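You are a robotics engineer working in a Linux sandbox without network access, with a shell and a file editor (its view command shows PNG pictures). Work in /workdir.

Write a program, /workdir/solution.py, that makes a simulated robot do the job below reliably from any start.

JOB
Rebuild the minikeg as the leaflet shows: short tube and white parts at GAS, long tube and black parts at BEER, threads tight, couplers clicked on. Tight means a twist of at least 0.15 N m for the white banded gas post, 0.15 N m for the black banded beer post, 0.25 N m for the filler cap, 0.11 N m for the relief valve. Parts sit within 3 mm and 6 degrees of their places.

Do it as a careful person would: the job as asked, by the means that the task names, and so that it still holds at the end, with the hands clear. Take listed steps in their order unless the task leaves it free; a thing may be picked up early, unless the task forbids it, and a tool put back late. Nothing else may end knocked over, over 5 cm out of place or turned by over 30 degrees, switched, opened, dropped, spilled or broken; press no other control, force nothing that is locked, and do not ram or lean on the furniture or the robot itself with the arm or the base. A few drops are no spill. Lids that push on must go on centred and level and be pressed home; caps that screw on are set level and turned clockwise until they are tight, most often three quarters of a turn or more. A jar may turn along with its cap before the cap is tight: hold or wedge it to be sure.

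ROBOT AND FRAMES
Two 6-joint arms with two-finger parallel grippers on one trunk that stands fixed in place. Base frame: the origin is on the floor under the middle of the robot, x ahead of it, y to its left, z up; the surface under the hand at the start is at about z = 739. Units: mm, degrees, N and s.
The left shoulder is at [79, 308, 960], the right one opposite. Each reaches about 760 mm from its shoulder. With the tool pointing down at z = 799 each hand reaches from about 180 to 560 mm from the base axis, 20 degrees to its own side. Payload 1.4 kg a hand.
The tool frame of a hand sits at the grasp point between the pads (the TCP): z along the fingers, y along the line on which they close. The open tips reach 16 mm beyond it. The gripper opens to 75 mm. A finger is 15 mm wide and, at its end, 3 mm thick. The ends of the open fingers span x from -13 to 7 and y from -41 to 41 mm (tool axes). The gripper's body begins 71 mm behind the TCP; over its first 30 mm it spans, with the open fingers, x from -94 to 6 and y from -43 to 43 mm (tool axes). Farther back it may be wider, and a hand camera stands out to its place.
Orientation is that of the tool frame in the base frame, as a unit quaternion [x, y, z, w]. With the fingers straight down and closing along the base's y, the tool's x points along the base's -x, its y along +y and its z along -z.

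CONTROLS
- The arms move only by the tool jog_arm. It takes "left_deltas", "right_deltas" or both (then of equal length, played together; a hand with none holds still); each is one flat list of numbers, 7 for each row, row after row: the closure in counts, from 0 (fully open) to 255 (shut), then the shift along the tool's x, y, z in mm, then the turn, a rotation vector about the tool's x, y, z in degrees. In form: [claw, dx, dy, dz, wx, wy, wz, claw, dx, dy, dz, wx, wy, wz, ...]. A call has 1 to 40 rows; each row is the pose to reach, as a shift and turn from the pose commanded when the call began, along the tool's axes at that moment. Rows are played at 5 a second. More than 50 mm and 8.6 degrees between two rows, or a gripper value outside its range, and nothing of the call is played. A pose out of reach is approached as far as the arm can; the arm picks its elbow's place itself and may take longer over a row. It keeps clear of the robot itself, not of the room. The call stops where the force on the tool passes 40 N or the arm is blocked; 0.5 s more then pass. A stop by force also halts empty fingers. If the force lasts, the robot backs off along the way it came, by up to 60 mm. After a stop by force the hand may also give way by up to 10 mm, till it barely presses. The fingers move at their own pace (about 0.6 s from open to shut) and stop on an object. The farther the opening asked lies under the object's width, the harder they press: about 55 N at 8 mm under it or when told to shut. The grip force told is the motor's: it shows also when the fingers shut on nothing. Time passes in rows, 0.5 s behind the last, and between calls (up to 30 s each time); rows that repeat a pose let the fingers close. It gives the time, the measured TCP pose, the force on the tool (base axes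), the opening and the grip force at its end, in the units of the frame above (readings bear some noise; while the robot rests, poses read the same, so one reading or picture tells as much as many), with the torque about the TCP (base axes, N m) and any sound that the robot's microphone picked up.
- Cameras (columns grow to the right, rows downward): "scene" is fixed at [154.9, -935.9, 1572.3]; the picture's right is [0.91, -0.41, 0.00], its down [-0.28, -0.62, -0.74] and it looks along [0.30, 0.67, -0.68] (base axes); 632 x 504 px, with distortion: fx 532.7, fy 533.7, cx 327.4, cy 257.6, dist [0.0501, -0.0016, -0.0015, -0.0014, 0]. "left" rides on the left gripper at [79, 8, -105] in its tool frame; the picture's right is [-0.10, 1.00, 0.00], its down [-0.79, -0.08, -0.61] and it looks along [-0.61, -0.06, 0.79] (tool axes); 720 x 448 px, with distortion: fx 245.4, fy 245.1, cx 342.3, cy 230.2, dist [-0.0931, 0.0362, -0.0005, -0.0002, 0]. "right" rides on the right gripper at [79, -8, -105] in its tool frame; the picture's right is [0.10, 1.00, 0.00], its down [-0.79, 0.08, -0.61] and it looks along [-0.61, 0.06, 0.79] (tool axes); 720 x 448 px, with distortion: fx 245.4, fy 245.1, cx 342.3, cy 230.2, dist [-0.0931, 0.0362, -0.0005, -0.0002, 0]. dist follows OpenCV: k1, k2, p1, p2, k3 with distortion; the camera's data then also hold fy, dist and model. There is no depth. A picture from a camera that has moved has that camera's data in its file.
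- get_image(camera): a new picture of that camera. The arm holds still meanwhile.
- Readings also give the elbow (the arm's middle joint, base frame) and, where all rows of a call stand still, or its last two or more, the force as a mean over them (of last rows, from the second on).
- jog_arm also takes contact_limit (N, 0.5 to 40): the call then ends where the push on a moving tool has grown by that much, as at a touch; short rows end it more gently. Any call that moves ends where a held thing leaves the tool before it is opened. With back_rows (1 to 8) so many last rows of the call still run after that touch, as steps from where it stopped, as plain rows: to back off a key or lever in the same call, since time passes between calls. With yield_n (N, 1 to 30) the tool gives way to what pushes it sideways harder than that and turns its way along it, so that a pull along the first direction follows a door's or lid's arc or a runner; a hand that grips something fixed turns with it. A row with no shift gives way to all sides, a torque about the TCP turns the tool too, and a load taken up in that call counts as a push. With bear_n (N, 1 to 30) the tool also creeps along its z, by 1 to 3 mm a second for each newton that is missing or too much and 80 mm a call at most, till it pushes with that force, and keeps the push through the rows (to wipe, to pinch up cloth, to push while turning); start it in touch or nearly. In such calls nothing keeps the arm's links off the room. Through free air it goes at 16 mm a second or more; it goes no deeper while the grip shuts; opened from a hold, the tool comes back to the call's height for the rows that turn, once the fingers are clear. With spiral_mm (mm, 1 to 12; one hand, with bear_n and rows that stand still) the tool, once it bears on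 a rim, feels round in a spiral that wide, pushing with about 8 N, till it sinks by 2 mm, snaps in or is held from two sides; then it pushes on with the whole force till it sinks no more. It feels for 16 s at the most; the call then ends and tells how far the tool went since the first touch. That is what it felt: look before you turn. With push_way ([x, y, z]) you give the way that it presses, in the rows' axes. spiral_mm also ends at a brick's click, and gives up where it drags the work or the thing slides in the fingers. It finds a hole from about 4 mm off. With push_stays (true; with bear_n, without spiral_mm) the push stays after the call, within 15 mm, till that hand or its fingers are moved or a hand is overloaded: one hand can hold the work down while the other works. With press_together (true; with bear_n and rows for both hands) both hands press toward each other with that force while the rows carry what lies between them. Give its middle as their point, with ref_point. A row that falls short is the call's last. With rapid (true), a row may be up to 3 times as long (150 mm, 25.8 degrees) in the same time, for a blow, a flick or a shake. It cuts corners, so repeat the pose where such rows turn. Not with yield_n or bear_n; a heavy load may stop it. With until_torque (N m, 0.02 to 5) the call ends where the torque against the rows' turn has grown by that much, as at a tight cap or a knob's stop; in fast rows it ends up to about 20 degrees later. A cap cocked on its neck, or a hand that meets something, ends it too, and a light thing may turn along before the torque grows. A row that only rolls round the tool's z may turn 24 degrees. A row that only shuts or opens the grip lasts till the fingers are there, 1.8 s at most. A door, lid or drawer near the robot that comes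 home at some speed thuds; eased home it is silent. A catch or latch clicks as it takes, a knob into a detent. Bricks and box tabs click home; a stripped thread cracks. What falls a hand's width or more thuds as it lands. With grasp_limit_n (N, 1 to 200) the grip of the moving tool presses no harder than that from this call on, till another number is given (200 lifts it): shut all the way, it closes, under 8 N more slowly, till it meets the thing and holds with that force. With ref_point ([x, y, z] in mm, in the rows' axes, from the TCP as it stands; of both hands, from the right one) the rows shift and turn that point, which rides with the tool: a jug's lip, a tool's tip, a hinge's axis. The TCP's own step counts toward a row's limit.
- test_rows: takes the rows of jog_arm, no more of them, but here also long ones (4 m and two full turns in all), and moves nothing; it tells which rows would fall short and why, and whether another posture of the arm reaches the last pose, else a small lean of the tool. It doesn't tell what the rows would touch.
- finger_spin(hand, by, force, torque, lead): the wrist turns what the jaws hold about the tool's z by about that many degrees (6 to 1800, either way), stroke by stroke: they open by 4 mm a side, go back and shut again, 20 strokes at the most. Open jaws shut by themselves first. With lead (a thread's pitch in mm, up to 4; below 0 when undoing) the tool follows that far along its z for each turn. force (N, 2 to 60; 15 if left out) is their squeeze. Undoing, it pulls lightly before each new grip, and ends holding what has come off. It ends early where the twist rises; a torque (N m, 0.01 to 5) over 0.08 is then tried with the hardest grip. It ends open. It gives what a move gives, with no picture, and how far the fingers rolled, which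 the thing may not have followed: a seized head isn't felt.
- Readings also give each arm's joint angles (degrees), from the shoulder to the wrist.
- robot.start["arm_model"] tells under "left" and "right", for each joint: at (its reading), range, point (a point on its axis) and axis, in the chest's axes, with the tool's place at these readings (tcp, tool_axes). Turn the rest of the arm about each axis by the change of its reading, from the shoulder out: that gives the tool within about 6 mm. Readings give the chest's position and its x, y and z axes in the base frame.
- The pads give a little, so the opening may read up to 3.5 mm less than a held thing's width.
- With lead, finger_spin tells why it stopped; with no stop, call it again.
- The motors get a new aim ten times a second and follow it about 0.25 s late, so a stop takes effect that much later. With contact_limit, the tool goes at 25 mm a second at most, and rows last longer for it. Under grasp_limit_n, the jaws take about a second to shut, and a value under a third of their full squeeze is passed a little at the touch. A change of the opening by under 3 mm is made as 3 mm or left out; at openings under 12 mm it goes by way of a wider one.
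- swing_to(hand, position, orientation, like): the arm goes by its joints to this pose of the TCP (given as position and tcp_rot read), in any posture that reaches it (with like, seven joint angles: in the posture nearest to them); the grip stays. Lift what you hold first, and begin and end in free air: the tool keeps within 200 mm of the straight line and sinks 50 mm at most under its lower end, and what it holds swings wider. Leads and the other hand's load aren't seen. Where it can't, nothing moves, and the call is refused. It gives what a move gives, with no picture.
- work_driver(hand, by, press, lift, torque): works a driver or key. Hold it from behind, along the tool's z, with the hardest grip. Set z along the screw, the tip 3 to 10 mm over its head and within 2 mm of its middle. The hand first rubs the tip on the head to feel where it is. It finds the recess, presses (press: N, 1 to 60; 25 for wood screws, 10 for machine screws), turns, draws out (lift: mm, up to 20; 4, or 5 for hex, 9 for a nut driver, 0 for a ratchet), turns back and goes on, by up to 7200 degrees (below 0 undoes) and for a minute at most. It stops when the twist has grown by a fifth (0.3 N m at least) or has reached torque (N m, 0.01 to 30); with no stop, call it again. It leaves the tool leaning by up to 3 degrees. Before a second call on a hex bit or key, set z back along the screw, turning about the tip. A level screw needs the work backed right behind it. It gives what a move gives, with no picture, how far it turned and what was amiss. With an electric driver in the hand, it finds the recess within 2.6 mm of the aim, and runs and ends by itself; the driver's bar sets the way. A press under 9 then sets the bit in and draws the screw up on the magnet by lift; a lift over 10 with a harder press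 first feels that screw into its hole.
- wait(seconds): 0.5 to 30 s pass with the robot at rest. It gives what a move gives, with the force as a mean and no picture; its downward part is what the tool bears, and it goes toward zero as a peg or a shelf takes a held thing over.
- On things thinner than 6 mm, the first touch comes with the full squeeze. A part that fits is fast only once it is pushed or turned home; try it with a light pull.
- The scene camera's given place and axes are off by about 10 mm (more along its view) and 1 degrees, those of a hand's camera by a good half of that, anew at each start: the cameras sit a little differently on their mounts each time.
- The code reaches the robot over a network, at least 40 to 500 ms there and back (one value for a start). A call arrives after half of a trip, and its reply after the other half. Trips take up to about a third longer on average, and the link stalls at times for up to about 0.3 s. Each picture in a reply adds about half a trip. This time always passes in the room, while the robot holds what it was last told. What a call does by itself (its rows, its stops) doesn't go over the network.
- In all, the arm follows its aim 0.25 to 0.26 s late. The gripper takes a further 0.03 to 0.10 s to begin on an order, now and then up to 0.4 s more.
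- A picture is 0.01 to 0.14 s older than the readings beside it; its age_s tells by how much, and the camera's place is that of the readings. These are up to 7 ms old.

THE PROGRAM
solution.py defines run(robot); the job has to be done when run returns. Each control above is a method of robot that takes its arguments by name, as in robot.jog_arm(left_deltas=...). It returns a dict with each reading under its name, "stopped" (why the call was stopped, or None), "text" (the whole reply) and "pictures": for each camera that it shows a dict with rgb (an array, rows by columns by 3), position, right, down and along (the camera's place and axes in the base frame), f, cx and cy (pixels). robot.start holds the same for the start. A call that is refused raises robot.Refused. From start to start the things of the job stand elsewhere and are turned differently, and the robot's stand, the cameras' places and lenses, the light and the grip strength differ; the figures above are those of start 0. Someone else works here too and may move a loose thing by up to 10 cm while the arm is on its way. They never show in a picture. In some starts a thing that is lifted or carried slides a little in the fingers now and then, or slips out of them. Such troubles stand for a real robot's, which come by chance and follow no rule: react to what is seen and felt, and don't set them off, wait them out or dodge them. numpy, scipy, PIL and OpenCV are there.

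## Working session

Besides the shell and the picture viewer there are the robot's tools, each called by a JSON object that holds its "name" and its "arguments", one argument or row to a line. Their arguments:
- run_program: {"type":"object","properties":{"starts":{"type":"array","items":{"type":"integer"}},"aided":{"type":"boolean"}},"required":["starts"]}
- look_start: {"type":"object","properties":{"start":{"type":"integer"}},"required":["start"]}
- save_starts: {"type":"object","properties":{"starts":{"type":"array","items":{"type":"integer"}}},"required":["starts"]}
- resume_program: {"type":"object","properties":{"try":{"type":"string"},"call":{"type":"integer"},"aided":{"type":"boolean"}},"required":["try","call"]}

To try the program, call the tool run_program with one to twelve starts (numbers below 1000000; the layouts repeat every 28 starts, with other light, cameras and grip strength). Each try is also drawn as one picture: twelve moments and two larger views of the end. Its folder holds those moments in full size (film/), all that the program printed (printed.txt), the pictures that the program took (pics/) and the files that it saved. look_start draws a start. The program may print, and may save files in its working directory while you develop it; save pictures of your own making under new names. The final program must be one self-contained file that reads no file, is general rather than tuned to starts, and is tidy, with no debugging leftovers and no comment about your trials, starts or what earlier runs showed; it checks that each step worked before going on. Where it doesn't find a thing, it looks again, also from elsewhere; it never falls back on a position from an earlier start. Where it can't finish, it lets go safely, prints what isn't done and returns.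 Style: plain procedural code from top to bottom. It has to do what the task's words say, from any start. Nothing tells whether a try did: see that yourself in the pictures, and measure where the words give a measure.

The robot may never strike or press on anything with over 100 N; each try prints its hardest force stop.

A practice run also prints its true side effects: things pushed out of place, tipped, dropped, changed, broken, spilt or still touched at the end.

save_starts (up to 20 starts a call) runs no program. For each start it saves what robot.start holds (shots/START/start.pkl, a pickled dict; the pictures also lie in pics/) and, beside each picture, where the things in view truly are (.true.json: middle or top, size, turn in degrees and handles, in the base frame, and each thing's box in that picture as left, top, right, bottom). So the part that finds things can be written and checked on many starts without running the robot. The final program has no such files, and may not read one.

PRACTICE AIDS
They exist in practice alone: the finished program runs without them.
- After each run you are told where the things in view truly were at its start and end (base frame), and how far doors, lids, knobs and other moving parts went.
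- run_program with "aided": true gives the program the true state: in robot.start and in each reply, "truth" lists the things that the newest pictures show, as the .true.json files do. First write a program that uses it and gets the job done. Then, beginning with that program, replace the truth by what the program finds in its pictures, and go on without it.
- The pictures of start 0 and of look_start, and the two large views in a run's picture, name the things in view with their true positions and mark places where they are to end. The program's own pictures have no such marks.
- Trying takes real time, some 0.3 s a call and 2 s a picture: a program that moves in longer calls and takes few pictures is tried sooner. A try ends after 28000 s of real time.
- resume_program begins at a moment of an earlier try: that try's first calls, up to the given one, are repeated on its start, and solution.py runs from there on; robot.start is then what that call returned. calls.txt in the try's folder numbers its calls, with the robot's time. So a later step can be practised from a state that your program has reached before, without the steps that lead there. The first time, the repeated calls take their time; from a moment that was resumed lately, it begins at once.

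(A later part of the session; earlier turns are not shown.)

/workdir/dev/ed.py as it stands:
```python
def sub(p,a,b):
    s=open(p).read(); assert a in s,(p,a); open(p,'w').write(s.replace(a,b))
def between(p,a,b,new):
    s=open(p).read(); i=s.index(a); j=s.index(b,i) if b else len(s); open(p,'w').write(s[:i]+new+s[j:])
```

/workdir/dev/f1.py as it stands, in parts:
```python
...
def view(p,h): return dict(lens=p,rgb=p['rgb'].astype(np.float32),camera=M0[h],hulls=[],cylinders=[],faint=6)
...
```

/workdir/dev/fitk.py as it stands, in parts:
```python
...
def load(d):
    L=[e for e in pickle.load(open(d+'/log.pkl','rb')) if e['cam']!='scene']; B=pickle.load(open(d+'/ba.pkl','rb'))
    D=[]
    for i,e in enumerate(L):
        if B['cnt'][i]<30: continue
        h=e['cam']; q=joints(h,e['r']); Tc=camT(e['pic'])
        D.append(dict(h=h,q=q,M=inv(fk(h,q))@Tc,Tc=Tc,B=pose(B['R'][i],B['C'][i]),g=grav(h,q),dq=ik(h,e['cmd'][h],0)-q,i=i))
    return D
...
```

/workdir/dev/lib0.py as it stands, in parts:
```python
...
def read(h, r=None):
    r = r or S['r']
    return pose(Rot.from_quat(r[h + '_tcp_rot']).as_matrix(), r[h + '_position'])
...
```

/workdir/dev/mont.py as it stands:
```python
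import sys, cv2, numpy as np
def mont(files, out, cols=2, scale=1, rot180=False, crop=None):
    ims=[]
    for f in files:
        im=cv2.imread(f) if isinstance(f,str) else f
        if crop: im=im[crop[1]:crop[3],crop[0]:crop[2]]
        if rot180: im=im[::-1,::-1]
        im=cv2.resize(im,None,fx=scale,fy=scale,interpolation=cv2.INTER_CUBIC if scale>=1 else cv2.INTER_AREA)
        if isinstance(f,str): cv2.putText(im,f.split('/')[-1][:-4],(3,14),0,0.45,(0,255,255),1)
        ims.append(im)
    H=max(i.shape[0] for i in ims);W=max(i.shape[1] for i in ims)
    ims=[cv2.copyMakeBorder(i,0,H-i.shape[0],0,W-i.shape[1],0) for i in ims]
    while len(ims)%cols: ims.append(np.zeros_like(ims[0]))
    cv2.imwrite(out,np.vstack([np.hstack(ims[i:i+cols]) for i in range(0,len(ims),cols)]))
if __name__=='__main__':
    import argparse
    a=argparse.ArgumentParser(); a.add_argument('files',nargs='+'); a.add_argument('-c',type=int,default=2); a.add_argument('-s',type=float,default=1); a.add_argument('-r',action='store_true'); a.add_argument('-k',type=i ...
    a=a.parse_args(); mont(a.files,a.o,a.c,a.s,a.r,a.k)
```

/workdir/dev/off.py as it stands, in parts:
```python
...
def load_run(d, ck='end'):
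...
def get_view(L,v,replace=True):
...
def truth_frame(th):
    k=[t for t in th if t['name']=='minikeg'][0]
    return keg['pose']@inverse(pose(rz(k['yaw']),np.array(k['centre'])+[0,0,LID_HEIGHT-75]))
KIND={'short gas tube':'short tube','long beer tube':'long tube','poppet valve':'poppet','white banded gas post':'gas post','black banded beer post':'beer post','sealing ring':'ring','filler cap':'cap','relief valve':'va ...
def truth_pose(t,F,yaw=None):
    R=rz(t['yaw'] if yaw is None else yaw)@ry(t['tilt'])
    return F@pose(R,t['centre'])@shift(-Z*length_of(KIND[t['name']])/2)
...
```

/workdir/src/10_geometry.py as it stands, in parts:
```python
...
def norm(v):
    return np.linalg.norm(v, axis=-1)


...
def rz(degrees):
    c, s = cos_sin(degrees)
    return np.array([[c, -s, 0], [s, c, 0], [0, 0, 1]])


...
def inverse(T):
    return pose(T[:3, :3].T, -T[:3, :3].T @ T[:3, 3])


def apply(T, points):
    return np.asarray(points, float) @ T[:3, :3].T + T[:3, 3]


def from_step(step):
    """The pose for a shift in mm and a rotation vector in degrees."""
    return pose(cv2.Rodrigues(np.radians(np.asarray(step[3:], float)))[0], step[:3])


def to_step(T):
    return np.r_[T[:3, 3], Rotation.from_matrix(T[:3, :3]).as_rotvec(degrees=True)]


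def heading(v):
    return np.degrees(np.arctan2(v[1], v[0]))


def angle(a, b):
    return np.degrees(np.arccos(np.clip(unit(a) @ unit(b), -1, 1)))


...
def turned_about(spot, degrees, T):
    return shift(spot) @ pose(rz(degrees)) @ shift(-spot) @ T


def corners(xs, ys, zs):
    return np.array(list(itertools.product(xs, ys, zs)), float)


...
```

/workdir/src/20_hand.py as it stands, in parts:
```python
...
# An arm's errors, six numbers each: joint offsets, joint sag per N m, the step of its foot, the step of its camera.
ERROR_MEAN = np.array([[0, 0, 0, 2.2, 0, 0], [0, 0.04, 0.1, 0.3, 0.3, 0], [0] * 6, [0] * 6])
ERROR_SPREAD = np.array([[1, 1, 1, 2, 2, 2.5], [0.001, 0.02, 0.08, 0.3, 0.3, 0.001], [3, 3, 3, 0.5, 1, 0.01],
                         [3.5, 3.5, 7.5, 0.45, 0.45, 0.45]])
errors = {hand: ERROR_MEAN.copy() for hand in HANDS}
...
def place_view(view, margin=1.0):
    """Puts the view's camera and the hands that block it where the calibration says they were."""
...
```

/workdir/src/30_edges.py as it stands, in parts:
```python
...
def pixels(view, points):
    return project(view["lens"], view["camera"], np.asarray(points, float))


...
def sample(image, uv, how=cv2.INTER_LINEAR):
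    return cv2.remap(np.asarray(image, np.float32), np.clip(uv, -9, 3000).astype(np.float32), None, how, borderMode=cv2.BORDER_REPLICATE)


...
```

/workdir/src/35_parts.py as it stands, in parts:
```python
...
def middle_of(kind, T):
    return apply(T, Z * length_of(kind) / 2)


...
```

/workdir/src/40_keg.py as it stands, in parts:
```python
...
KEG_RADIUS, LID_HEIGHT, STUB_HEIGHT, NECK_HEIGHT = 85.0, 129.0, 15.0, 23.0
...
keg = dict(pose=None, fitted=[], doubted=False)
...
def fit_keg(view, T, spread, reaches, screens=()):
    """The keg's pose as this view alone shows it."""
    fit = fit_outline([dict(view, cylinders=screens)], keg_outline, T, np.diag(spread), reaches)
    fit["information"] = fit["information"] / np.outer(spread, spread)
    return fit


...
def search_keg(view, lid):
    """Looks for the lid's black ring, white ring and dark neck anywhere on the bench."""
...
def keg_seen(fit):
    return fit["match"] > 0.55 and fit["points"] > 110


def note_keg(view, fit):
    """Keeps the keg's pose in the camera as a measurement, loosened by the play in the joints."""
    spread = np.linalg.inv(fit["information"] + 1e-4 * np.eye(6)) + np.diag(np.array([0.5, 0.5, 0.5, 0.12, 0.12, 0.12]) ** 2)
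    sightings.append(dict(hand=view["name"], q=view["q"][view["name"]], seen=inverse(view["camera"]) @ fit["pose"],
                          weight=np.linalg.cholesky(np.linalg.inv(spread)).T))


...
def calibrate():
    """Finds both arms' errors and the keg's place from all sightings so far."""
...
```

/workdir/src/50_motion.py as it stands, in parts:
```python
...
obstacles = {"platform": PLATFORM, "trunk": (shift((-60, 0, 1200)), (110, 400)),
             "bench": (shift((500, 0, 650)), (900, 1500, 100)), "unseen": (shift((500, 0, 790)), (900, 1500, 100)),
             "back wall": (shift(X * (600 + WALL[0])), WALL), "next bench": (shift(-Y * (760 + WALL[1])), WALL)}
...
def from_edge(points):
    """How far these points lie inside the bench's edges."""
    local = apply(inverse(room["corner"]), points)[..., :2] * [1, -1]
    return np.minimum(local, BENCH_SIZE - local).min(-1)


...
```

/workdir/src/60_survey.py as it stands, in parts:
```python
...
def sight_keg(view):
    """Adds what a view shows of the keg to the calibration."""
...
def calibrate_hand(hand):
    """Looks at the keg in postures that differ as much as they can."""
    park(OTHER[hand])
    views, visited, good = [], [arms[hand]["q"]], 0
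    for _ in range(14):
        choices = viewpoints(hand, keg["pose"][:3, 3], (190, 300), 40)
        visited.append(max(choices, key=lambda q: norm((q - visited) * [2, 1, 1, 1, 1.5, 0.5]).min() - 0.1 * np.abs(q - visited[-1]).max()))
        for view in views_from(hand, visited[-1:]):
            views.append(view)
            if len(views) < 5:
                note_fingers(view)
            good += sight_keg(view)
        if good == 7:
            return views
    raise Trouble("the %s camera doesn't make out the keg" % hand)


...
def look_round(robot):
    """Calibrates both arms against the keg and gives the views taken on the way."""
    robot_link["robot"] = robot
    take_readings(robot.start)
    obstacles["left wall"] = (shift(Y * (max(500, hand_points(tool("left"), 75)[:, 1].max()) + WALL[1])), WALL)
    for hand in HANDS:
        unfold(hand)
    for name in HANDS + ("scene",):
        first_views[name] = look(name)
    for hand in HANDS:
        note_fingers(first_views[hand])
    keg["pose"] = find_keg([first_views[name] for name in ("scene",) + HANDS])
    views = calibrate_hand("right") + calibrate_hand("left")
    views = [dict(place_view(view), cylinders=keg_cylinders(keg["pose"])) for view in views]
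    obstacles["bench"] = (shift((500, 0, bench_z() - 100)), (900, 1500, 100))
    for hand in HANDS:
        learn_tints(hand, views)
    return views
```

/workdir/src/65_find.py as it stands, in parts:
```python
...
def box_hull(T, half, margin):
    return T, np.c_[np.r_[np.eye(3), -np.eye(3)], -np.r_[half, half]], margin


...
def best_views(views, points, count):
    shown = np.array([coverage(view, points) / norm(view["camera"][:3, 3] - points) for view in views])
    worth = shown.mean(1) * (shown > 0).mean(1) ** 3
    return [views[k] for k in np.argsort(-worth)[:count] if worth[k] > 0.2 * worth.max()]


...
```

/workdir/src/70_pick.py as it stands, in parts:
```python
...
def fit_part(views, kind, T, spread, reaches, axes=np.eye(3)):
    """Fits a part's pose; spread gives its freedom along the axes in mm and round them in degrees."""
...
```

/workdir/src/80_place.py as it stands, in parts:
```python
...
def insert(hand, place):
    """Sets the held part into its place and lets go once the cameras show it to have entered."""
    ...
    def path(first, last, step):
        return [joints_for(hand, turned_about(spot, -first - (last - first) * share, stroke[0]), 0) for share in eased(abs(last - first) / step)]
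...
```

View /workdir/tmp/a.png

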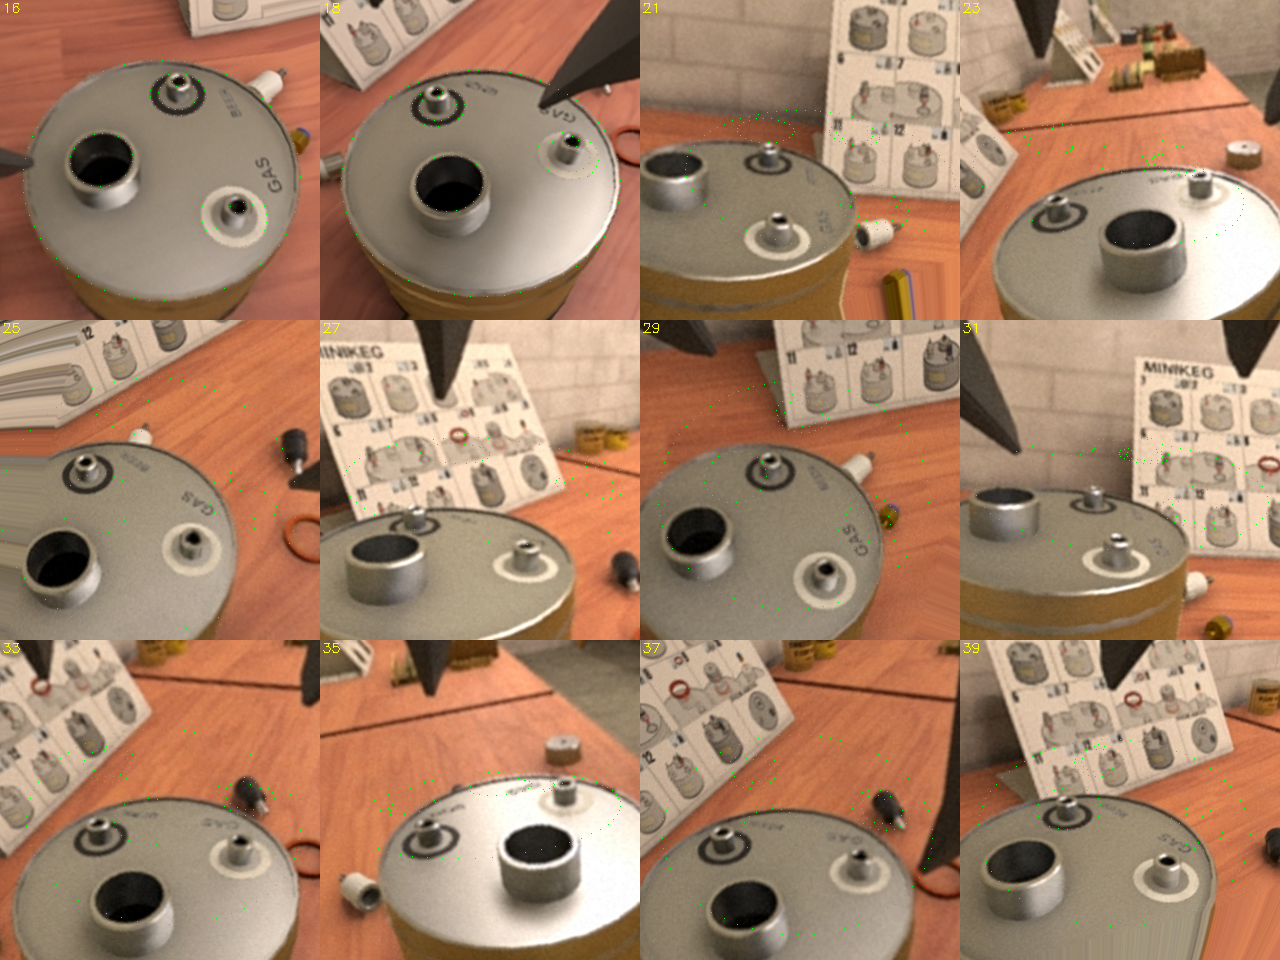

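```bash
cd /workdir && python3 - <<'E'
import sys; sys.path.insert(0,'dev')
from ed import *
between('src/60_survey.py','def sight_keg(view):','def calibrate_hand','''def sight_keg(view):
    """Adds what a view shows of the keg to the calibration, though the camera may look many degrees aside; tells whether it could."""
    swings = sorted(corners(range(-12, 13, 4), range(-12, 13, 4), [0]), key=norm)
    guesses = [view["camera"] @ from_step(np.r_[0, 0, 0, swing]) @ inverse(view["camera"]) @ keg["pose"] for swing in swings]
    for guess in guesses[:1] + [search_keg(view, keg["pose"][2, 3])["pose"]] + guesses[1:]:
        fit = fit_keg(view, guess, [15, 15, 15, 4, 4, 4], (20, 8, 3, 2))
        if keg_seen(fit):
            note_keg(view, fit_keg(view, fit["pose"], [15, 15, 15, 4, 4, 4], (8, 3, 2)))
            calibrate()
            return True
    return False


''')
E
cat > dev/q5.py <<'E'
exec(open('/workdir/dev/off.py').read())
L=load_run('040_start23')
for v in L['views'][10:]:
    v=get_view(L,v); t=time.time()
    ok=sight_keg(v); place_view(v)
    fit = fit_keg(v, keg["pose"], [15, 15, 15, 4, 4, 4], (20, 8, 3, 2))
    print(v['n'],ok,'%.1f s %.2f'%(time.time()-t,fit['match']),errors['left'][0],to_step(inverse(keg['pose'])@fit['pose']))
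print(errors)
E
python3 dev/q5.py; python3 - <<'E'
import pickle,glob,numpy as np
np.set_printoptions(precision=1,suppress=True,linewidth=170)
for f in sorted(glob.glob('/workdir/runs/0[34][0578]*/ck_survey.pkl')):
    if int(f.split('/')[3][:3])<37: continue
    e=pickle.load(open(f,'rb'))[1]['errors']; print(f.split('/')[3],e['left'][0],e['right'][0],e['left'][3][:3],e['right'][3][:3])
E
```

```text
21 True 1.1 s 0.84 [-2.7  -0.75 -0.57 -2.55 -0.63 -0.61] [-0.06 -0.04  0.13  0.06  0.09  0.04]
23 True 0.3 s 0.64 [-2.75  0.42 -0.89 -4.81 -1.19  0.24] [-0.43 -0.87 -0.06  0.01 -0.15  0.04]
25 True 0.2 s 0.76 [-2.72  0.36 -1.03 -4.73 -1.19  0.21] [ 0.11  0.01 -0.02  0.02 -0.13 -0.05]
27 True 0.2 s 0.80 [-2.75  0.13 -0.87 -4.66 -1.22  0.1 ] [ 0.32  0.09  0.15  0.12 -0.03  0.08]
29 True 0.2 s 0.82 [-2.75  0.15 -0.77 -4.71 -1.27  0.14] [-0.07  0.29  0.49  0.1   0.14 -0.04]
31 True 0.2 s 0.79 [-2.76  0.32 -0.8  -4.61 -1.3   0.12] [ 0.13  0.5  -0.24 -0.06  0.18 -0.03]
33 True 0.2 s 0.78 [-2.77  0.39 -1.14 -4.49 -1.36  0.21] [-0.2  -0.66  0.61  0.06  0.13 -0.14]
35 True 0.4 s 0.60 [-2.78  0.66 -1.21 -4.56 -1.35  0.2 ] [-4.84 -3.09  0.27  0.67 -1.73  0.2 ]
37 True 0.4 s 0.82 [-2.74  0.62 -0.97 -4.57 -1.36  0.27] [ 0.42 -0.1   0.25  0.02 -0.1   0.03]
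39 True 0.4 s 0.82 [-2.75  0.64 -1.1  -4.59 -1.37  0.31] [-0.12 -0.25  0.65 -0.06  0.14  0.01]
41 True 0.3 s 0.79 [-2.73  0.43 -1.07 -4.52 -1.38  0.35] [-0.05  0.41  0.16  0.02  0.18 -0.07]
43 True 0.2 s 0.81 [-2.71  0.4  -1.05 -4.48 -1.38  0.38] [ 0.32 -0.02  0.37  0.14 -0.01 -0.09]
45 True 0.2 s 0.84 [-2.71  0.44 -1.23 -4.48 -1.33  0.34] [-0.13  0.21  0.69 -0.07  0.08 -0.01]
47 True 0.3 s 0.77 [-2.68  0.35 -1.17 -4.59 -1.35  0.38] [-1.37  0.82  1.1  -0.15  0.15 -0.18]
{'left': array([[-2.68,  0.35, -1.17, -4.59, -1.35,  0.38],
       [ 0.  ,  0.05,  0.13,  0.32,  0.85,  0.  ],
       [-3.4 ,  2.21,  1.18, -0.23, -0.62, -0.  ],
       [ 8.2 ,  1.44, 13.02, -0.08, -0.35,  0.67]]), 'right': array([[ -1.28,   0.63,  -0.49,   1.8 ,   1.41,  -0.25],
       [  0.  ,   0.04,   0.08,   0.38,   0.34,   0.  ],
       [  3.4 ,  -2.21,  -1.18,   0.17,  -0.83,  -0.  ],
       [  3.25,  -0.2 , -11.37,  -0.21,   0.07,  -0.41]])}
037_start0 [ 0.5  1.  -0.7  1.8  1.2 -1.3] [ 1.   0.3 -0.5  0.6  2.2  2.7] [  3.5   1.9 -10.1] [-1.1 -1.9 -3.3]
037_start1 [ 0.7  0.9 -0.4  3.2  0.3 -1.7] [-0.   0.5 -0.6  1.1 -2.1 -2.6] [-2.3 -1.3  1.6] [-7.3 -4.8  8.6]
037_start10 [-0.3 -0.1  0.1  0.4 -3.2 -1.2] [ 0.5 -0.1  0.2 -1.  -0.4  2. ] [-4.6  3.9 -4.9] [ 2.1 -0.1  5.5]
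037_start11 [ 1.4 -0.2  0.2  5.2  0.7  2.3] [ 0.7  0.4 -0.   1.1 -2.3  2.5] [1.  0.  6.2] [-0.7  1.8 -5.7]
037_start12 [-0.8  0.8 -0.8  0.3  0.9  5.7] [-0.9  0.6 -0.3  3.2 -0.1 -2. ] [ 4.3  2.1 -4.2] [-0.6 -1.  -0.2]
037_start13 [ 0.3  0.9 -0.3  1.5  0.9 -3.6] [-0.5  0.2 -0.4  1.7 -0.8  2.5] [ 1.3  7.  -3.3] [ 4.6 -2.3 -5.2]
037_start14 [-0.   0.6 -0.1  1.3 -1.5 -2.1] [ 0.2  0.4  0.1 -0.  -0.8 -1.2] [-5.8 -3.4 -0.7] [ 2.4  1.6 -7.1]
037_start9 [-0.6 -0.2 -0.4  1.   0.6 -0.7] [-0.9 -0.2  0.3  2.9 -0.1 -1.2] [ 3.9  0.2 -0.1] [-2.2  1.1  8.1]
038_start15 [ 0.8  0.8 -0.2  2.3 -0.1 -2.7] [ 0.7  0.8 -0.6 -0.  -0.1 -1.4] [  2.5   4.4 -10.4] [  0.2   4.5 -10.1]
038_start16 [ 1.2 -0.5  0.1 -0.7 -2.   0.9] [ 1.4  0.2 -1.  -5.1 -1.6 -2.9] [ 3.6 -0.5  6.5] [0.8 0.1 6.6]
038_start17 [ 0.4  0.8 -0.7 -3.8  2.9 -4.2] [-0.7  0.2 -0.4 -1.9  0.3 -1.8] [-0.1  0.9 -4.9] [ 1.8  3.6 -7.4]
038_start18 [-0.9  0.8 -0.6 -1.6  1.  -1.7] [-0.6  0.7 -0.7  2.1  1.6  2. ] [-2.3  6.5  5.1] [ -6.4   1.2 -10.4]
038_start20 [ 1.3  0.   0.2  1.1  0.3 -3.6] [ 0.6 -0.4 -1.  -1.8 -1.5  2. ] [  3.2   1.9 -11.3] [ 1.7  4.6 -1.5]
038_start21 [ 0.3  0.2 -0.4  0.6  0.6 -0.1] [-0.1  0.2 -0.3  0.1 -0.8  0.7] [-5.   3.1 -3.4] [ 0.9 -2.3  2.4]
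038_start22 [ 0.7  0.  -0.3  1.9  0.8 -0.9] [ 0.6  0.7 -1.   0.7  0.9 -3.2] [ 4.4 -5.  12.5] [-0.7  1.4  2.7]
040_start19 [-2.4 -0.8 -0.9 -1.5  1.5 -1.3] [-1.9 -0.8  0.7  5.8 -0.8  2.7] [ 6.4  1.5 -3.5] [ -4.2  -2.3 -14. ]
040_start24 [-1.2  0.3  0.2 -0.8  0.1 -4.2] [-1.6  0.5 -0.4  4.3 -1.5 -3.8] [ 1.8 -1.3 -3.6] [ 6.7  1.  -6.2]
040_start25 [ 0.9  0.7  0.2  3.7  1.4 -1.4] [-0.   0.8 -0.4  3.2 -1.2 -1.3] [ -4.5   2.9 -10.1] [-3.  -0.   3.2]
040_start26 [ 0.4 -0.1 -0.5  3.5  1.1 -2.6] [-0.3  0.5 -0.6  3.3 -1.  -0.1] [ -3.3  -3.7 -14.6] [1.  2.8 3.3]
040_start27 [-1.2  0.9 -0.8 -0.5 -1.4 -1. ] [ 0.4  0.4 -0.5  1.   1.8 -3.1] [ 6.8 -3.   4.6] [-6.8 -0.3 -4.2]
040_start5 [-0.7  0.3 -0.3 -0.6  1.5  3.4] [-1.3  0.3  0.4  2.6 -1.1  4.5] [ 3.9 -6.5 -1.3] [-1.7  4.1 -1.8]
040_start8 [ 1.3  0.7  0.   2.1 -1.4 -4.9] [ 0.5  0.4  0.  -1.7 -3.2 -0.4] [-0.6  4.6 -7.4] [ -3.5   1.3 -12.4]
```

```bash
cd /workdir && python3 - <<'E'
import sys; sys.path.insert(0,'dev')
from ed import *
sub('src/20_hand.py','[[0, 0, 0, 2.2, 0, 0]','[[0, 0.3, -0.3, 1, 0, 0]')
sub('src/20_hand.py','[[1, 1, 1, 2, 2, 2.5]','[[1.2, 1, 1, 2.6, 2, 2.6]')
sub('src/60_survey.py','''    for _ in range(14):
        choices''','''    for _ in range(14):
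        obstacles["leeway"] = (keg["pose"], np.array([KEG_RADIUS, NECK_HEIGHT]) + 25 / (1 + good) ** 2)
        choices''')
sub('src/60_survey.py','''    views = calibrate_hand("right") + calibrate_hand("left")
''','''    views = calibrate_hand("right") + calibrate_hand("left")
    del obstacles["leeway"]
''')
E
cat dev/d11.py; cat dev/d12.py
```

```text
# d11.py run a-b : candidates near each true part
exec(open('/workdir/dev/off.py').read())
L=load_run(sys.argv[1],'survey'); a,b=map(int,sys.argv[2].split('-'))
vs=[get_view(L,v) for v in L['views'] if a<=v['n']<=b and v['name']!='scene']
th={}
for v in vs:
    for t in v['truth'] or []: th[t['name'],tuple(np.round(np.array(t['centre'])/8))]=t
th=list(th.values()); F=truth_frame(th)
for n in list(parts): take_off_map(n)
obstacles["unseen"] = (shift((500, 0, bench_z() + 45)), (900, 1500, 100))
J=[bench_view(v) for v in vs]; find_furniture(J); ALL=[]; find_parts(J,list(PLACES))
print(tints); ims=[]
for t in th:
    k=KIND.get(t['name'])
    if k:
        c=apply(F,t['centre']); ok=any(p['kind']==k and norm(middle_of(k,p['pose'])-c)<10 for p in parts.values())
        cs=[e for e in ALL if e['kind']==k and norm(middle_of(k,e['pose'])-c)<15]
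        print(k,ok,c.round(),*[' '.join('%s=%.2f'%(x[:3],e[x]) for x in ('score','mk','match','colour','bare','f'))+' |' for e in cs[:2]])
        if not ok:
            for v in best_views(J,c+corners((-8,8),(-8,8),[0]),3):
                ims+=[zoom(v,c,40,200),zoom(dict(v,rgb=np.dstack([np.float32(v['strange'])*255]*3)),c,40,200)]
if ims: mont(ims,'tmp/a.png',6)
# d12.py runs... : first-round survey check
exec(open('/workdir/dev/off.py').read())
for run in sys.argv[1:]:
    L=load_run(run,'survey'); b=[int(l.split()[0]) for l in open(L['dir']+'/notes.txt') if ' survey ' in l][0]
    vs=[get_view(L,v) for v in L['views'] if 4<=v['n']<=b and v['name']!='scene']
    th={}
    for v in vs:
        for t in v['truth'] or []: th[t['name'],tuple(np.round(np.array(t['centre'])/8))]=t
    th=list(th.values()); F=truth_frame(th); obstacles.pop('beyond',None); room.clear()
    for n in list(parts): take_off_map(n)
    obstacles["unseen"] = (shift((500, 0, bench_z() + 45)), (900, 1500, 100))
    J=[bench_view(v) for v in vs]; find_furniture(J); ALL=[]; sp=find_parts(J,list(PLACES)); o=[]
    C=[(KIND[t['name']],apply(F,t['centre'])) for t in th if t['name'] in KIND]
    for k,c in C:
        ok=any(p['kind']==k and norm(middle_of(k,p['pose'])-c)<10 for p in parts.values())
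        cs=[e for e in ALL if e['kind']==k and norm(middle_of(k,e['pose'])-c)<12]; e=max(cs,key=lambda e:e['f'],default=dict(f=-1,colour=0))
        fa=max([x['f'] for x in ALL if x['kind']==k and min(norm(middle_of(k,x['pose'])-d) for _,d in C)>25]+[0])
        if not ok or k in('poppet','valve','short tube') or fa>0.3*e['f']: o.append('%s%s %.0f/%.0f(%.0f)'%('' if ok else 'BAD-',k[:5],e['f'],fa,e['colour']))
    print(run,(tints['left'][1]-tints['left'][0])[1:],len(sp),*o,flush=True)
```

```bash
cd /workdir && cat >> dev/d11.py <<'E'
for t in th:
    if 'post' in t['name'] or 'coupler' in t['name']:
        c=apply(F,t['centre']); print(t['name'],t['yaw'])
        for e in ALL:
            if norm(middle_of(e['kind'],e['pose'])-c)<20 and ('gas' in e['kind'] or 'beer' in e['kind']): print('   ',e['kind'],'yaw %.0f tilt %.0f'%(heading(e['pose'][:3,2]),angle(e['pose'][:3,2],Z)),' '.join('%s=%.2f'%(x[:3],e[x]) for x in ('score','mk','match','colour','bare','f','n')))
print(room, [ (k,from_edge(apply(F,t['centre']))) for t in th for k in [t['name']] if 'post' in k])
E
python3 dev/d11.py 040_start24 4-68
```

```text
{'left': [array([ 4.65, -0.05, -0.06], dtype=float32), array([ 4.42,  0.11, -0.39], dtype=float32)], 'right': [array([ 4.52,  0.01, -0.15], dtype=float32), array([ 4.28,  0.17, -0.51], dtype=float32)]}
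short tube True [287. 199. 767.] sco=25.38 mk=9.51 mat=0.65 col=188.87 bar=1.00 f=30.92 |
poppet True [518.  35. 754.] sco=37.90 mk=5.37 mat=0.57 col=141.88 bar=1.00 f=13.13 | sco=1.00 mk=2.17 mat=0.41 col=-14.92 bar=0.98 f=0.45 |
long tube True [507. 272. 812.] sco=29.36 mk=8.57 mat=0.63 col=146.04 bar=1.00 f=26.54 |
poppet True [387. 330. 754.] sco=32.09 mk=8.17 mat=0.55 col=216.40 bar=1.00 f=17.78 | sco=-2.74 mk=2.46 mat=0.34 col=-52.87 bar=0.98 f=-0.04 |
ring True [ 410. -288.  745.] sco=225.04 mk=13.49 mat=0.74 col=-64.74 bar=0.98 f=56.51 |
gas post False [472. 422. 753.] sco=-14.33 mk=5.23 mat=0.35 col=246.66 bar=0.95 f=-0.00 | sco=-0.64 mk=14.25 mat=0.41 col=984.85 bar=0.99 f=2.63 |
gas coupler True [ 460. -150.  754.] sco=23.61 mk=13.84 mat=0.52 col=2348.49 bar=0.99 f=25.37 | sco=23.12 mk=12.60 mat=0.52 col=2329.68 bar=0.99 f=22.88 |
beer post False [618.  15. 753.] sco=9.12 mk=11.22 mat=0.52 col=628.19 bar=1.00 f=0.00 |
beer coupler True [ 514. -293.  754.] sco=28.43 mk=17.68 mat=0.55 col=2258.50 bar=1.00 f=39.51 |
cap True [ 280. -218.  755.] sco=57.65 mk=20.35 mat=0.58 col=1876.13 bar=0.99 f=49.49 |
valve True [223. 308. 751.] sco=144.27 mk=14.94 mat=0.50 col=836.92 bar=1.00 f=24.41 |
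white banded gas post 95.0
    gas post yaw 70 tilt 0 sco=-14.33 mk=5.23 mat=0.35 col=246.66 bar=0.95 f=-0.00 n=4.00
    gas post yaw -88 tilt 90 sco=-0.64 mk=14.25 mat=0.41 col=984.85 bar=0.99 f=2.63 n=4.00
    beer post yaw 61 tilt 0 sco=-14.78 mk=4.89 mat=0.35 col=325.20 bar=0.95 f=-0.01 n=4.00
    beer post yaw -92 tilt 90 sco=-1.72 mk=11.37 mat=0.43 col=562.81 bar=1.00 f=0.00 n=4.00
    gas coupler yaw -122 tilt 0 sco=-14.02 mk=3.12 mat=0.33 col=207.48 bar=1.00 f=-0.05 n=4.00
    gas coupler yaw 105 tilt 94 sco=-11.48 mk=12.38 mat=0.30 col=683.63 bar=1.00 f=-0.68 n=4.00
gas coupler 39.0
    gas post yaw 161 tilt 0 sco=-10.30 mk=4.00 mat=0.35 col=514.12 bar=0.81 f=-0.00 n=4.00
    gas post yaw -157 tilt 90 sco=-1.70 mk=9.20 mat=0.42 col=936.29 bar=0.92 f=1.49 n=4.00
    gas post yaw -124 tilt 90 sco=-1.13 mk=8.27 mat=0.42 col=876.30 bar=0.89 f=1.26 n=4.00
    beer post yaw -171 tilt 0 sco=-9.85 mk=3.40 mat=0.35 col=312.92 bar=0.81 f=-0.00 n=4.00
    beer post yaw -157 tilt 90 sco=-5.81 mk=6.91 mat=0.41 col=505.54 bar=0.93 f=0.00 n=4.00
    beer post yaw -167 tilt 90 sco=-11.22 mk=6.33 mat=0.36 col=290.60 bar=0.84 f=0.00 n=4.00
    gas coupler yaw 37 tilt 94 sco=23.61 mk=13.84 mat=0.52 col=2348.49 bar=0.99 f=25.37 n=4.00
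    gas coupler yaw 37 tilt 94 sco=23.12 mk=12.60 mat=0.52 col=2329.68 bar=0.99 f=22.88 n=4.00
black banded beer post -73.0
    gas post yaw -76 tilt 90 sco=9.13 mk=11.46 mat=0.52 col=660.79 bar=1.00 f=16.25 n=4.00
    beer post yaw -76 tilt 90 sco=9.12 mk=11.22 mat=0.52 col=628.19 bar=1.00 f=0.00 n=4.00
    gas coupler yaw -77 tilt 94 sco=-15.85 mk=8.30 mat=0.34 col=-7.61 bar=0.99 f=-0.12 n=4.00
beer coupler -17.0
    beer post yaw -6 tilt 90 sco=-16.91 mk=4.09 mat=0.37 col=6.25 bar=0.85 f=0.05 n=4.00
    beer coupler yaw -18 tilt 94 sco=28.43 mk=17.68 mat=0.55 col=2258.50 bar=1.00 f=39.51 n=4.00
{'corner': array([[  1.  ,  -0.05,   0.  , 143.36],
       [  0.05,   1.  ,   0.  , 608.34],
       [  0.  ,   0.  ,   1.  , 742.12],
       [  0.  ,   0.  ,   0.  ,   1.  ]])} [('white banded gas post', np.float64(203.1619950938769)), ('black banded beer post', np.float64(306.9398577136757))]
```

View /workdir/tmp/a.png

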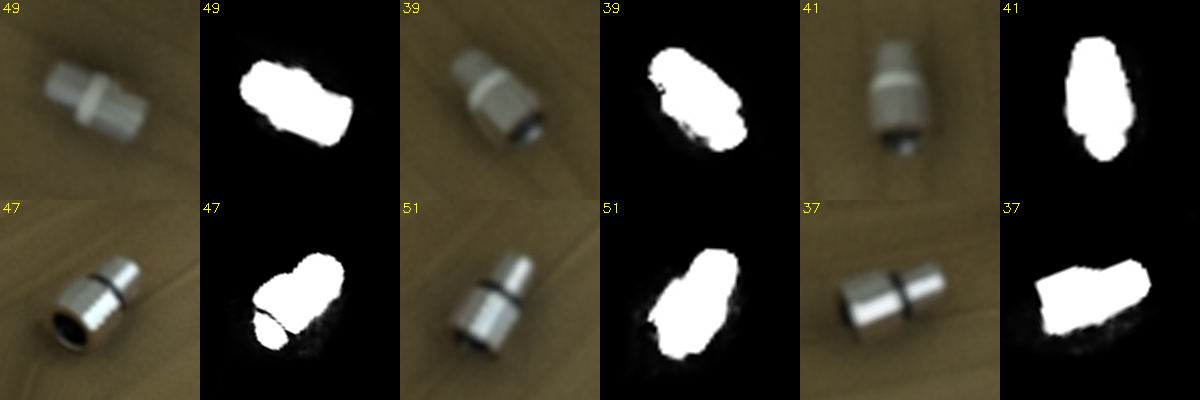

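```bash
cd /workdir && cat > dev/q6.py <<'E'
exec(open('/workdir/dev/off.py').read())
def band_darkness(view, T):
    eye = apply(inverse(T), view["camera"][:3, 3])
    points = np.array([[rz(heading(eye) + turn) @ (11, 0, z) for turn in range(-40, 41, 10)] for z in range(8, 38)])
    lightness = np.log(sample(view["rgb"], pixels(view, apply(T, points))).mean((1, 2)) + 8)
    return np.max([min(lightness[k - 8:k].max(), lightness[k:k + 8].max()) - lightness[k] for k in range(9, 20)])
for run in sys.argv[1:]:
    L=load_run(run,'survey'); b=[int(l.split()[0]) for l in open(L['dir']+'/notes.txt') if ' survey ' in l][0]
    vs=[get_view(L,v) for v in L['views'] if 4<=v['n']<=b and v['name']!='scene']
    th={}
    for v in vs:
        for t in v['truth'] or []: th[t['name']]=t
    th=list(th.values()); F=truth_frame(th); o=[]
    for t in th:
        if 'post' in t['name']:
            k=KIND[t['name']]; T=truth_pose(t,F)
            for v in vs: v['hulls']=v['hulls']+[box_hull(*obstacles[x],0.) for x in ('platform','block','rack')]
            best=best_views(vs,middle_of(k,T)+corners((-14,14),(-14,14),[0]),4); r=[]; sc=[]
            for flip in (0,180):
                fs=[fit_part([v],k,turned_about(middle_of(k,T),flip,T),(3.5, 3.5, 0.1, 0.1, 0.1, 5), (8, 3, 2)) for v in best]
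                r.append(np.array([band_darkness(v,f['pose']) for v,f in zip(best,fs)])); sc.append(np.mean([f['match'] for f in fs]))
            close=[band_darkness(dict(get_view(L,m,False),camera=cam),f['fit']['pose']) for f in {f['n']:f for f in L['fits'] if f['kind']==k}.values() for m,cam in f['views']]
            load_run(run,'survey')
            print(run,k[:3],r[0],'%.2f'%r[1].mean(),np.array(sc),np.array(close)[:8].round(1),flush=True)
E
python3 dev/q6.py $(cd runs; ls -d 037_* 038_* 040_* | grep -v -e 038_start19 -e start23)
```

```text
037_start0 gas [0.3  0.03 0.01 0.  ] 0.10 [0.62 0.47] [0.3 0.3 0.5 0.  0.5 0.3 0.5 0.3]
037_start0 bee [1.03 1.01 0.93 1.06] 0.95 [0.64 0.51] [1.1 1.1 0.5 0.4 0.1 0.8 0.2 0.7]
037_start1 gas [0.05 0.06 0.1  0.03] 0.03 [0.6  0.45] [ 0.2  0.1  0.  -0.   0.3 -0.   0.4 -0. ]
037_start1 bee [0.8  0.86 0.23 1.13] 0.67 [0.56 0.42] [0.7 0.5 0.6 0.4 0.6 1.  0.1 1.1]
037_start10 gas [0.1  0.08 0.  ] 0.08 [0.63 0.43] [0.1 0.1 0.5 0.4 0.2 0.1 0.4 0.1]
037_start10 bee [1.21 0.59 1.33 1.25] 0.96 [0.64 0.54] [0.1 0.  0.  0.  0.  0.1 0.  0. ]
037_start11 gas [0.06 0.05 0.01 0.21] 0.07 [0.55 0.45] [0.4 0.2 0.1 0.1 0.1 0.1 0.1 0. ]
037_start11 bee [0.95 0.94 0.24 1.09] 0.63 [0.54 0.41] [0.3 0.2 1.1 0.  1.2 0.2 1.2 0.1]
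037_start12 gas [0.03 0.08 0.05 0.01] 0.06 [0.55 0.43] [0.1 0.3 0.4 0.5 0.2 0.1 0.3 0.1]
037_start12 bee [0.99 1.13 1.1  1.16] 1.06 [0.55 0.45] [0.4 0.3 0.5 0.1 0.5 0.2 0.5 0.2]
037_start13 gas [0.04 0.02 0.   0.04] 0.04 [0.57 0.41] [0.3 0.3 0.1 0.1 0.1 0.3 0.1 0.4]
037_start13 bee [1.02 0.84 0.79 0.94] 0.83 [0.55 0.42] [0.3 0.4 0.9 0.  1.  0.  0.9 0. ]
037_start14 gas [0.03 0.01 0.   0.09] 0.05 [0.59 0.45] [0.3 0.2 0.4 0.2 0.4 0.5 0.3 0.5]
037_start14 bee [1.07 1.06 0.9  1.06] 0.79 [0.57 0.46] [0.4 0.3 0.6 0.3 0.7 0.2 0.7 0.2]
037_start9 gas [0.07 0.06 0.03 0.07] 0.05 [0.53 0.46] [0.4 0.5 0.  0.5 0.1 0.6 0.1 0.5]
037_start9 bee [1.07 1.2  1.24 1.03] 1.07 [0.57 0.49] [0.4 0.6 0.6 0.5 1.1 0.4 1.  0.5]
038_start15 gas [0.05 0.   0.01 0.08] 0.03 [0.53 0.39] [0.4 0.4 0.1 0.1 0.1 0.1 0.1 0.1]
038_start15 bee [0.89 0.87 0.63 0.76] 0.63 [0.48 0.41] [0.4 0.2 0.7 0.7 0.6 0.5 0.6 0.5]
038_start16 gas [0.03 0.06 0.04 0.04] 0.03 [0.52 0.38] [0.3 0.3 0.  0.1 0.  0.1 0.1 0.1]
038_start16 bee [0.99 0.91 1.   1.07] 0.92 [0.55 0.39] [0.3 0.4 1.2 0.  1.1 0.  1.2 0. ]
038_start17 gas [0.04 0.07 0.06 0.06] 0.05 [0.62 0.5 ] [0.3 0.4 0.2 0.1 0.1 0.3 0.2 0.4]
038_start17 bee [0.98 1.05 1.09 1.  ] 1.02 [0.61 0.47] [1.  1.  1.  0.6 1.1 0.7 1.1 0.8]
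038_start18 gas [0.08 0.07 0.09 0.  ] 0.05 [0.58 0.47] [0.  0.  0.1 0.  0.3 0.  0.3 0. ]
038_start18 bee [1.04 0.99 0.9  0.55] 0.79 [0.57 0.42] [1.  1.1 0.9 0.6 0.9 0.  1.1 0.3]
038_start20 gas [0.09 0.01 0.04] 0.03 [0.57 0.44] [0.4 0.3 0.5 0.  0.6 0.3 0.6 0.4]
038_start20 bee [1.1  0.98 0.98] 0.98 [0.57 0.48] [0.5 0.7 0.9 0.3 1.  0.4 0.9 0.5]
038_start21 gas [0.05 0.08 0.02 0.04] 0.06 [0.63 0.5 ] [ 0.4  0.5 -0.   0.1  0.1  0.1  0.1  0.1]
038_start21 bee [1.06 1.03 1.16 1.09] 1.02 [0.62 0.48] [0.9 1.  0.5 0.6 1.1 0.6 1.  0.8]
038_start22 gas [0.1  0.07 0.07 0.1 ] 0.07 [0.59 0.44] [0.6 0.5 0.  0.  0.  0.4 0.  0.4]
038_start22 bee [1.21 1.08 0.9  1.03] 0.90 [0.6 0.5] [0.5 0.8 1.2 0.  1.2 0.  1.2 0. ]
040_start19 gas [0.06 0.15 0.01 0.03] 0.06 [0.55 0.43] [0.6 0.6 0.  0.4 0.1 0.4 0.2 0.4]
040_start19 bee [1.06 0.52 1.04 0.75] 0.68 [0.57 0.45] [1.  1.1 0.4 0.3 0.  0.8 0.  1. ]
040_start24 gas [0. 0. 0. 0.] 0.02 [0.56 0.42] [1.  1.  0.9 0.8 0.9 0.4 0.9 0.3]
040_start24 bee [0.77 0.67 0.78 1.09] 0.76 [0.53 0.41] []
040_start25 gas [0.25 0.02 0.08 0.05] 0.09 [0.6  0.45] [0.4 0.3 0.1 0.3 0.4 0.2 0.4 0.2]
040_start25 bee [1.05 0.92 1.19 1.11] 0.96 [0.62 0.49] [0.4 0.4 1.1 0.  1.1 0.  1.1 0. ]
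040_start26 gas [0.01 0.07 0.03 0.  ] 0.03 [0.64 0.49] [0.5 0.5 0.5 0.5 0.2 0.  0.1 0.2]
040_start26 bee [1.03 1.02 0.95 0.94] 0.86 [0.63 0.48] [1.  1.  0.7 0.7 1.  0.6 1.  0.7]
040_start27 gas [0.11 0.06 0.01 0.  ] 0.04 [0.61 0.42] [ 0.   0.  -0.   0.   0.1  0.   0.   0.2]
040_start27 bee [0.46 0.71 0.16 0.43] 0.31 [0.55 0.43] [0.1 0.  0.5 0.4 0.2 0.6 0.3 0.7]
040_start5 gas [0.03 0.06 0.03 0.04] 0.04 [0.5 0.4] [0.  0.  0.6 0.5 0.3 0.  0.1 0. ]
040_start5 bee [0.86 0.96 1.   0.99] 0.91 [0.59 0.47] [0.9 1.  0.6 0.9 0.3 1.  0.4 1. ]
040_start8 gas [0.03 0.04 0.04] 0.06 [0.57 0.43] [0.  0.  0.4 0.3 0.2 0.2 0.2 0.2]
040_start8 bee [1.03 1.07 0.97 0.93] 0.87 [0.6  0.44] [1.  0.9 0.8 0.6 0.7 1.  1.  1. ]
```

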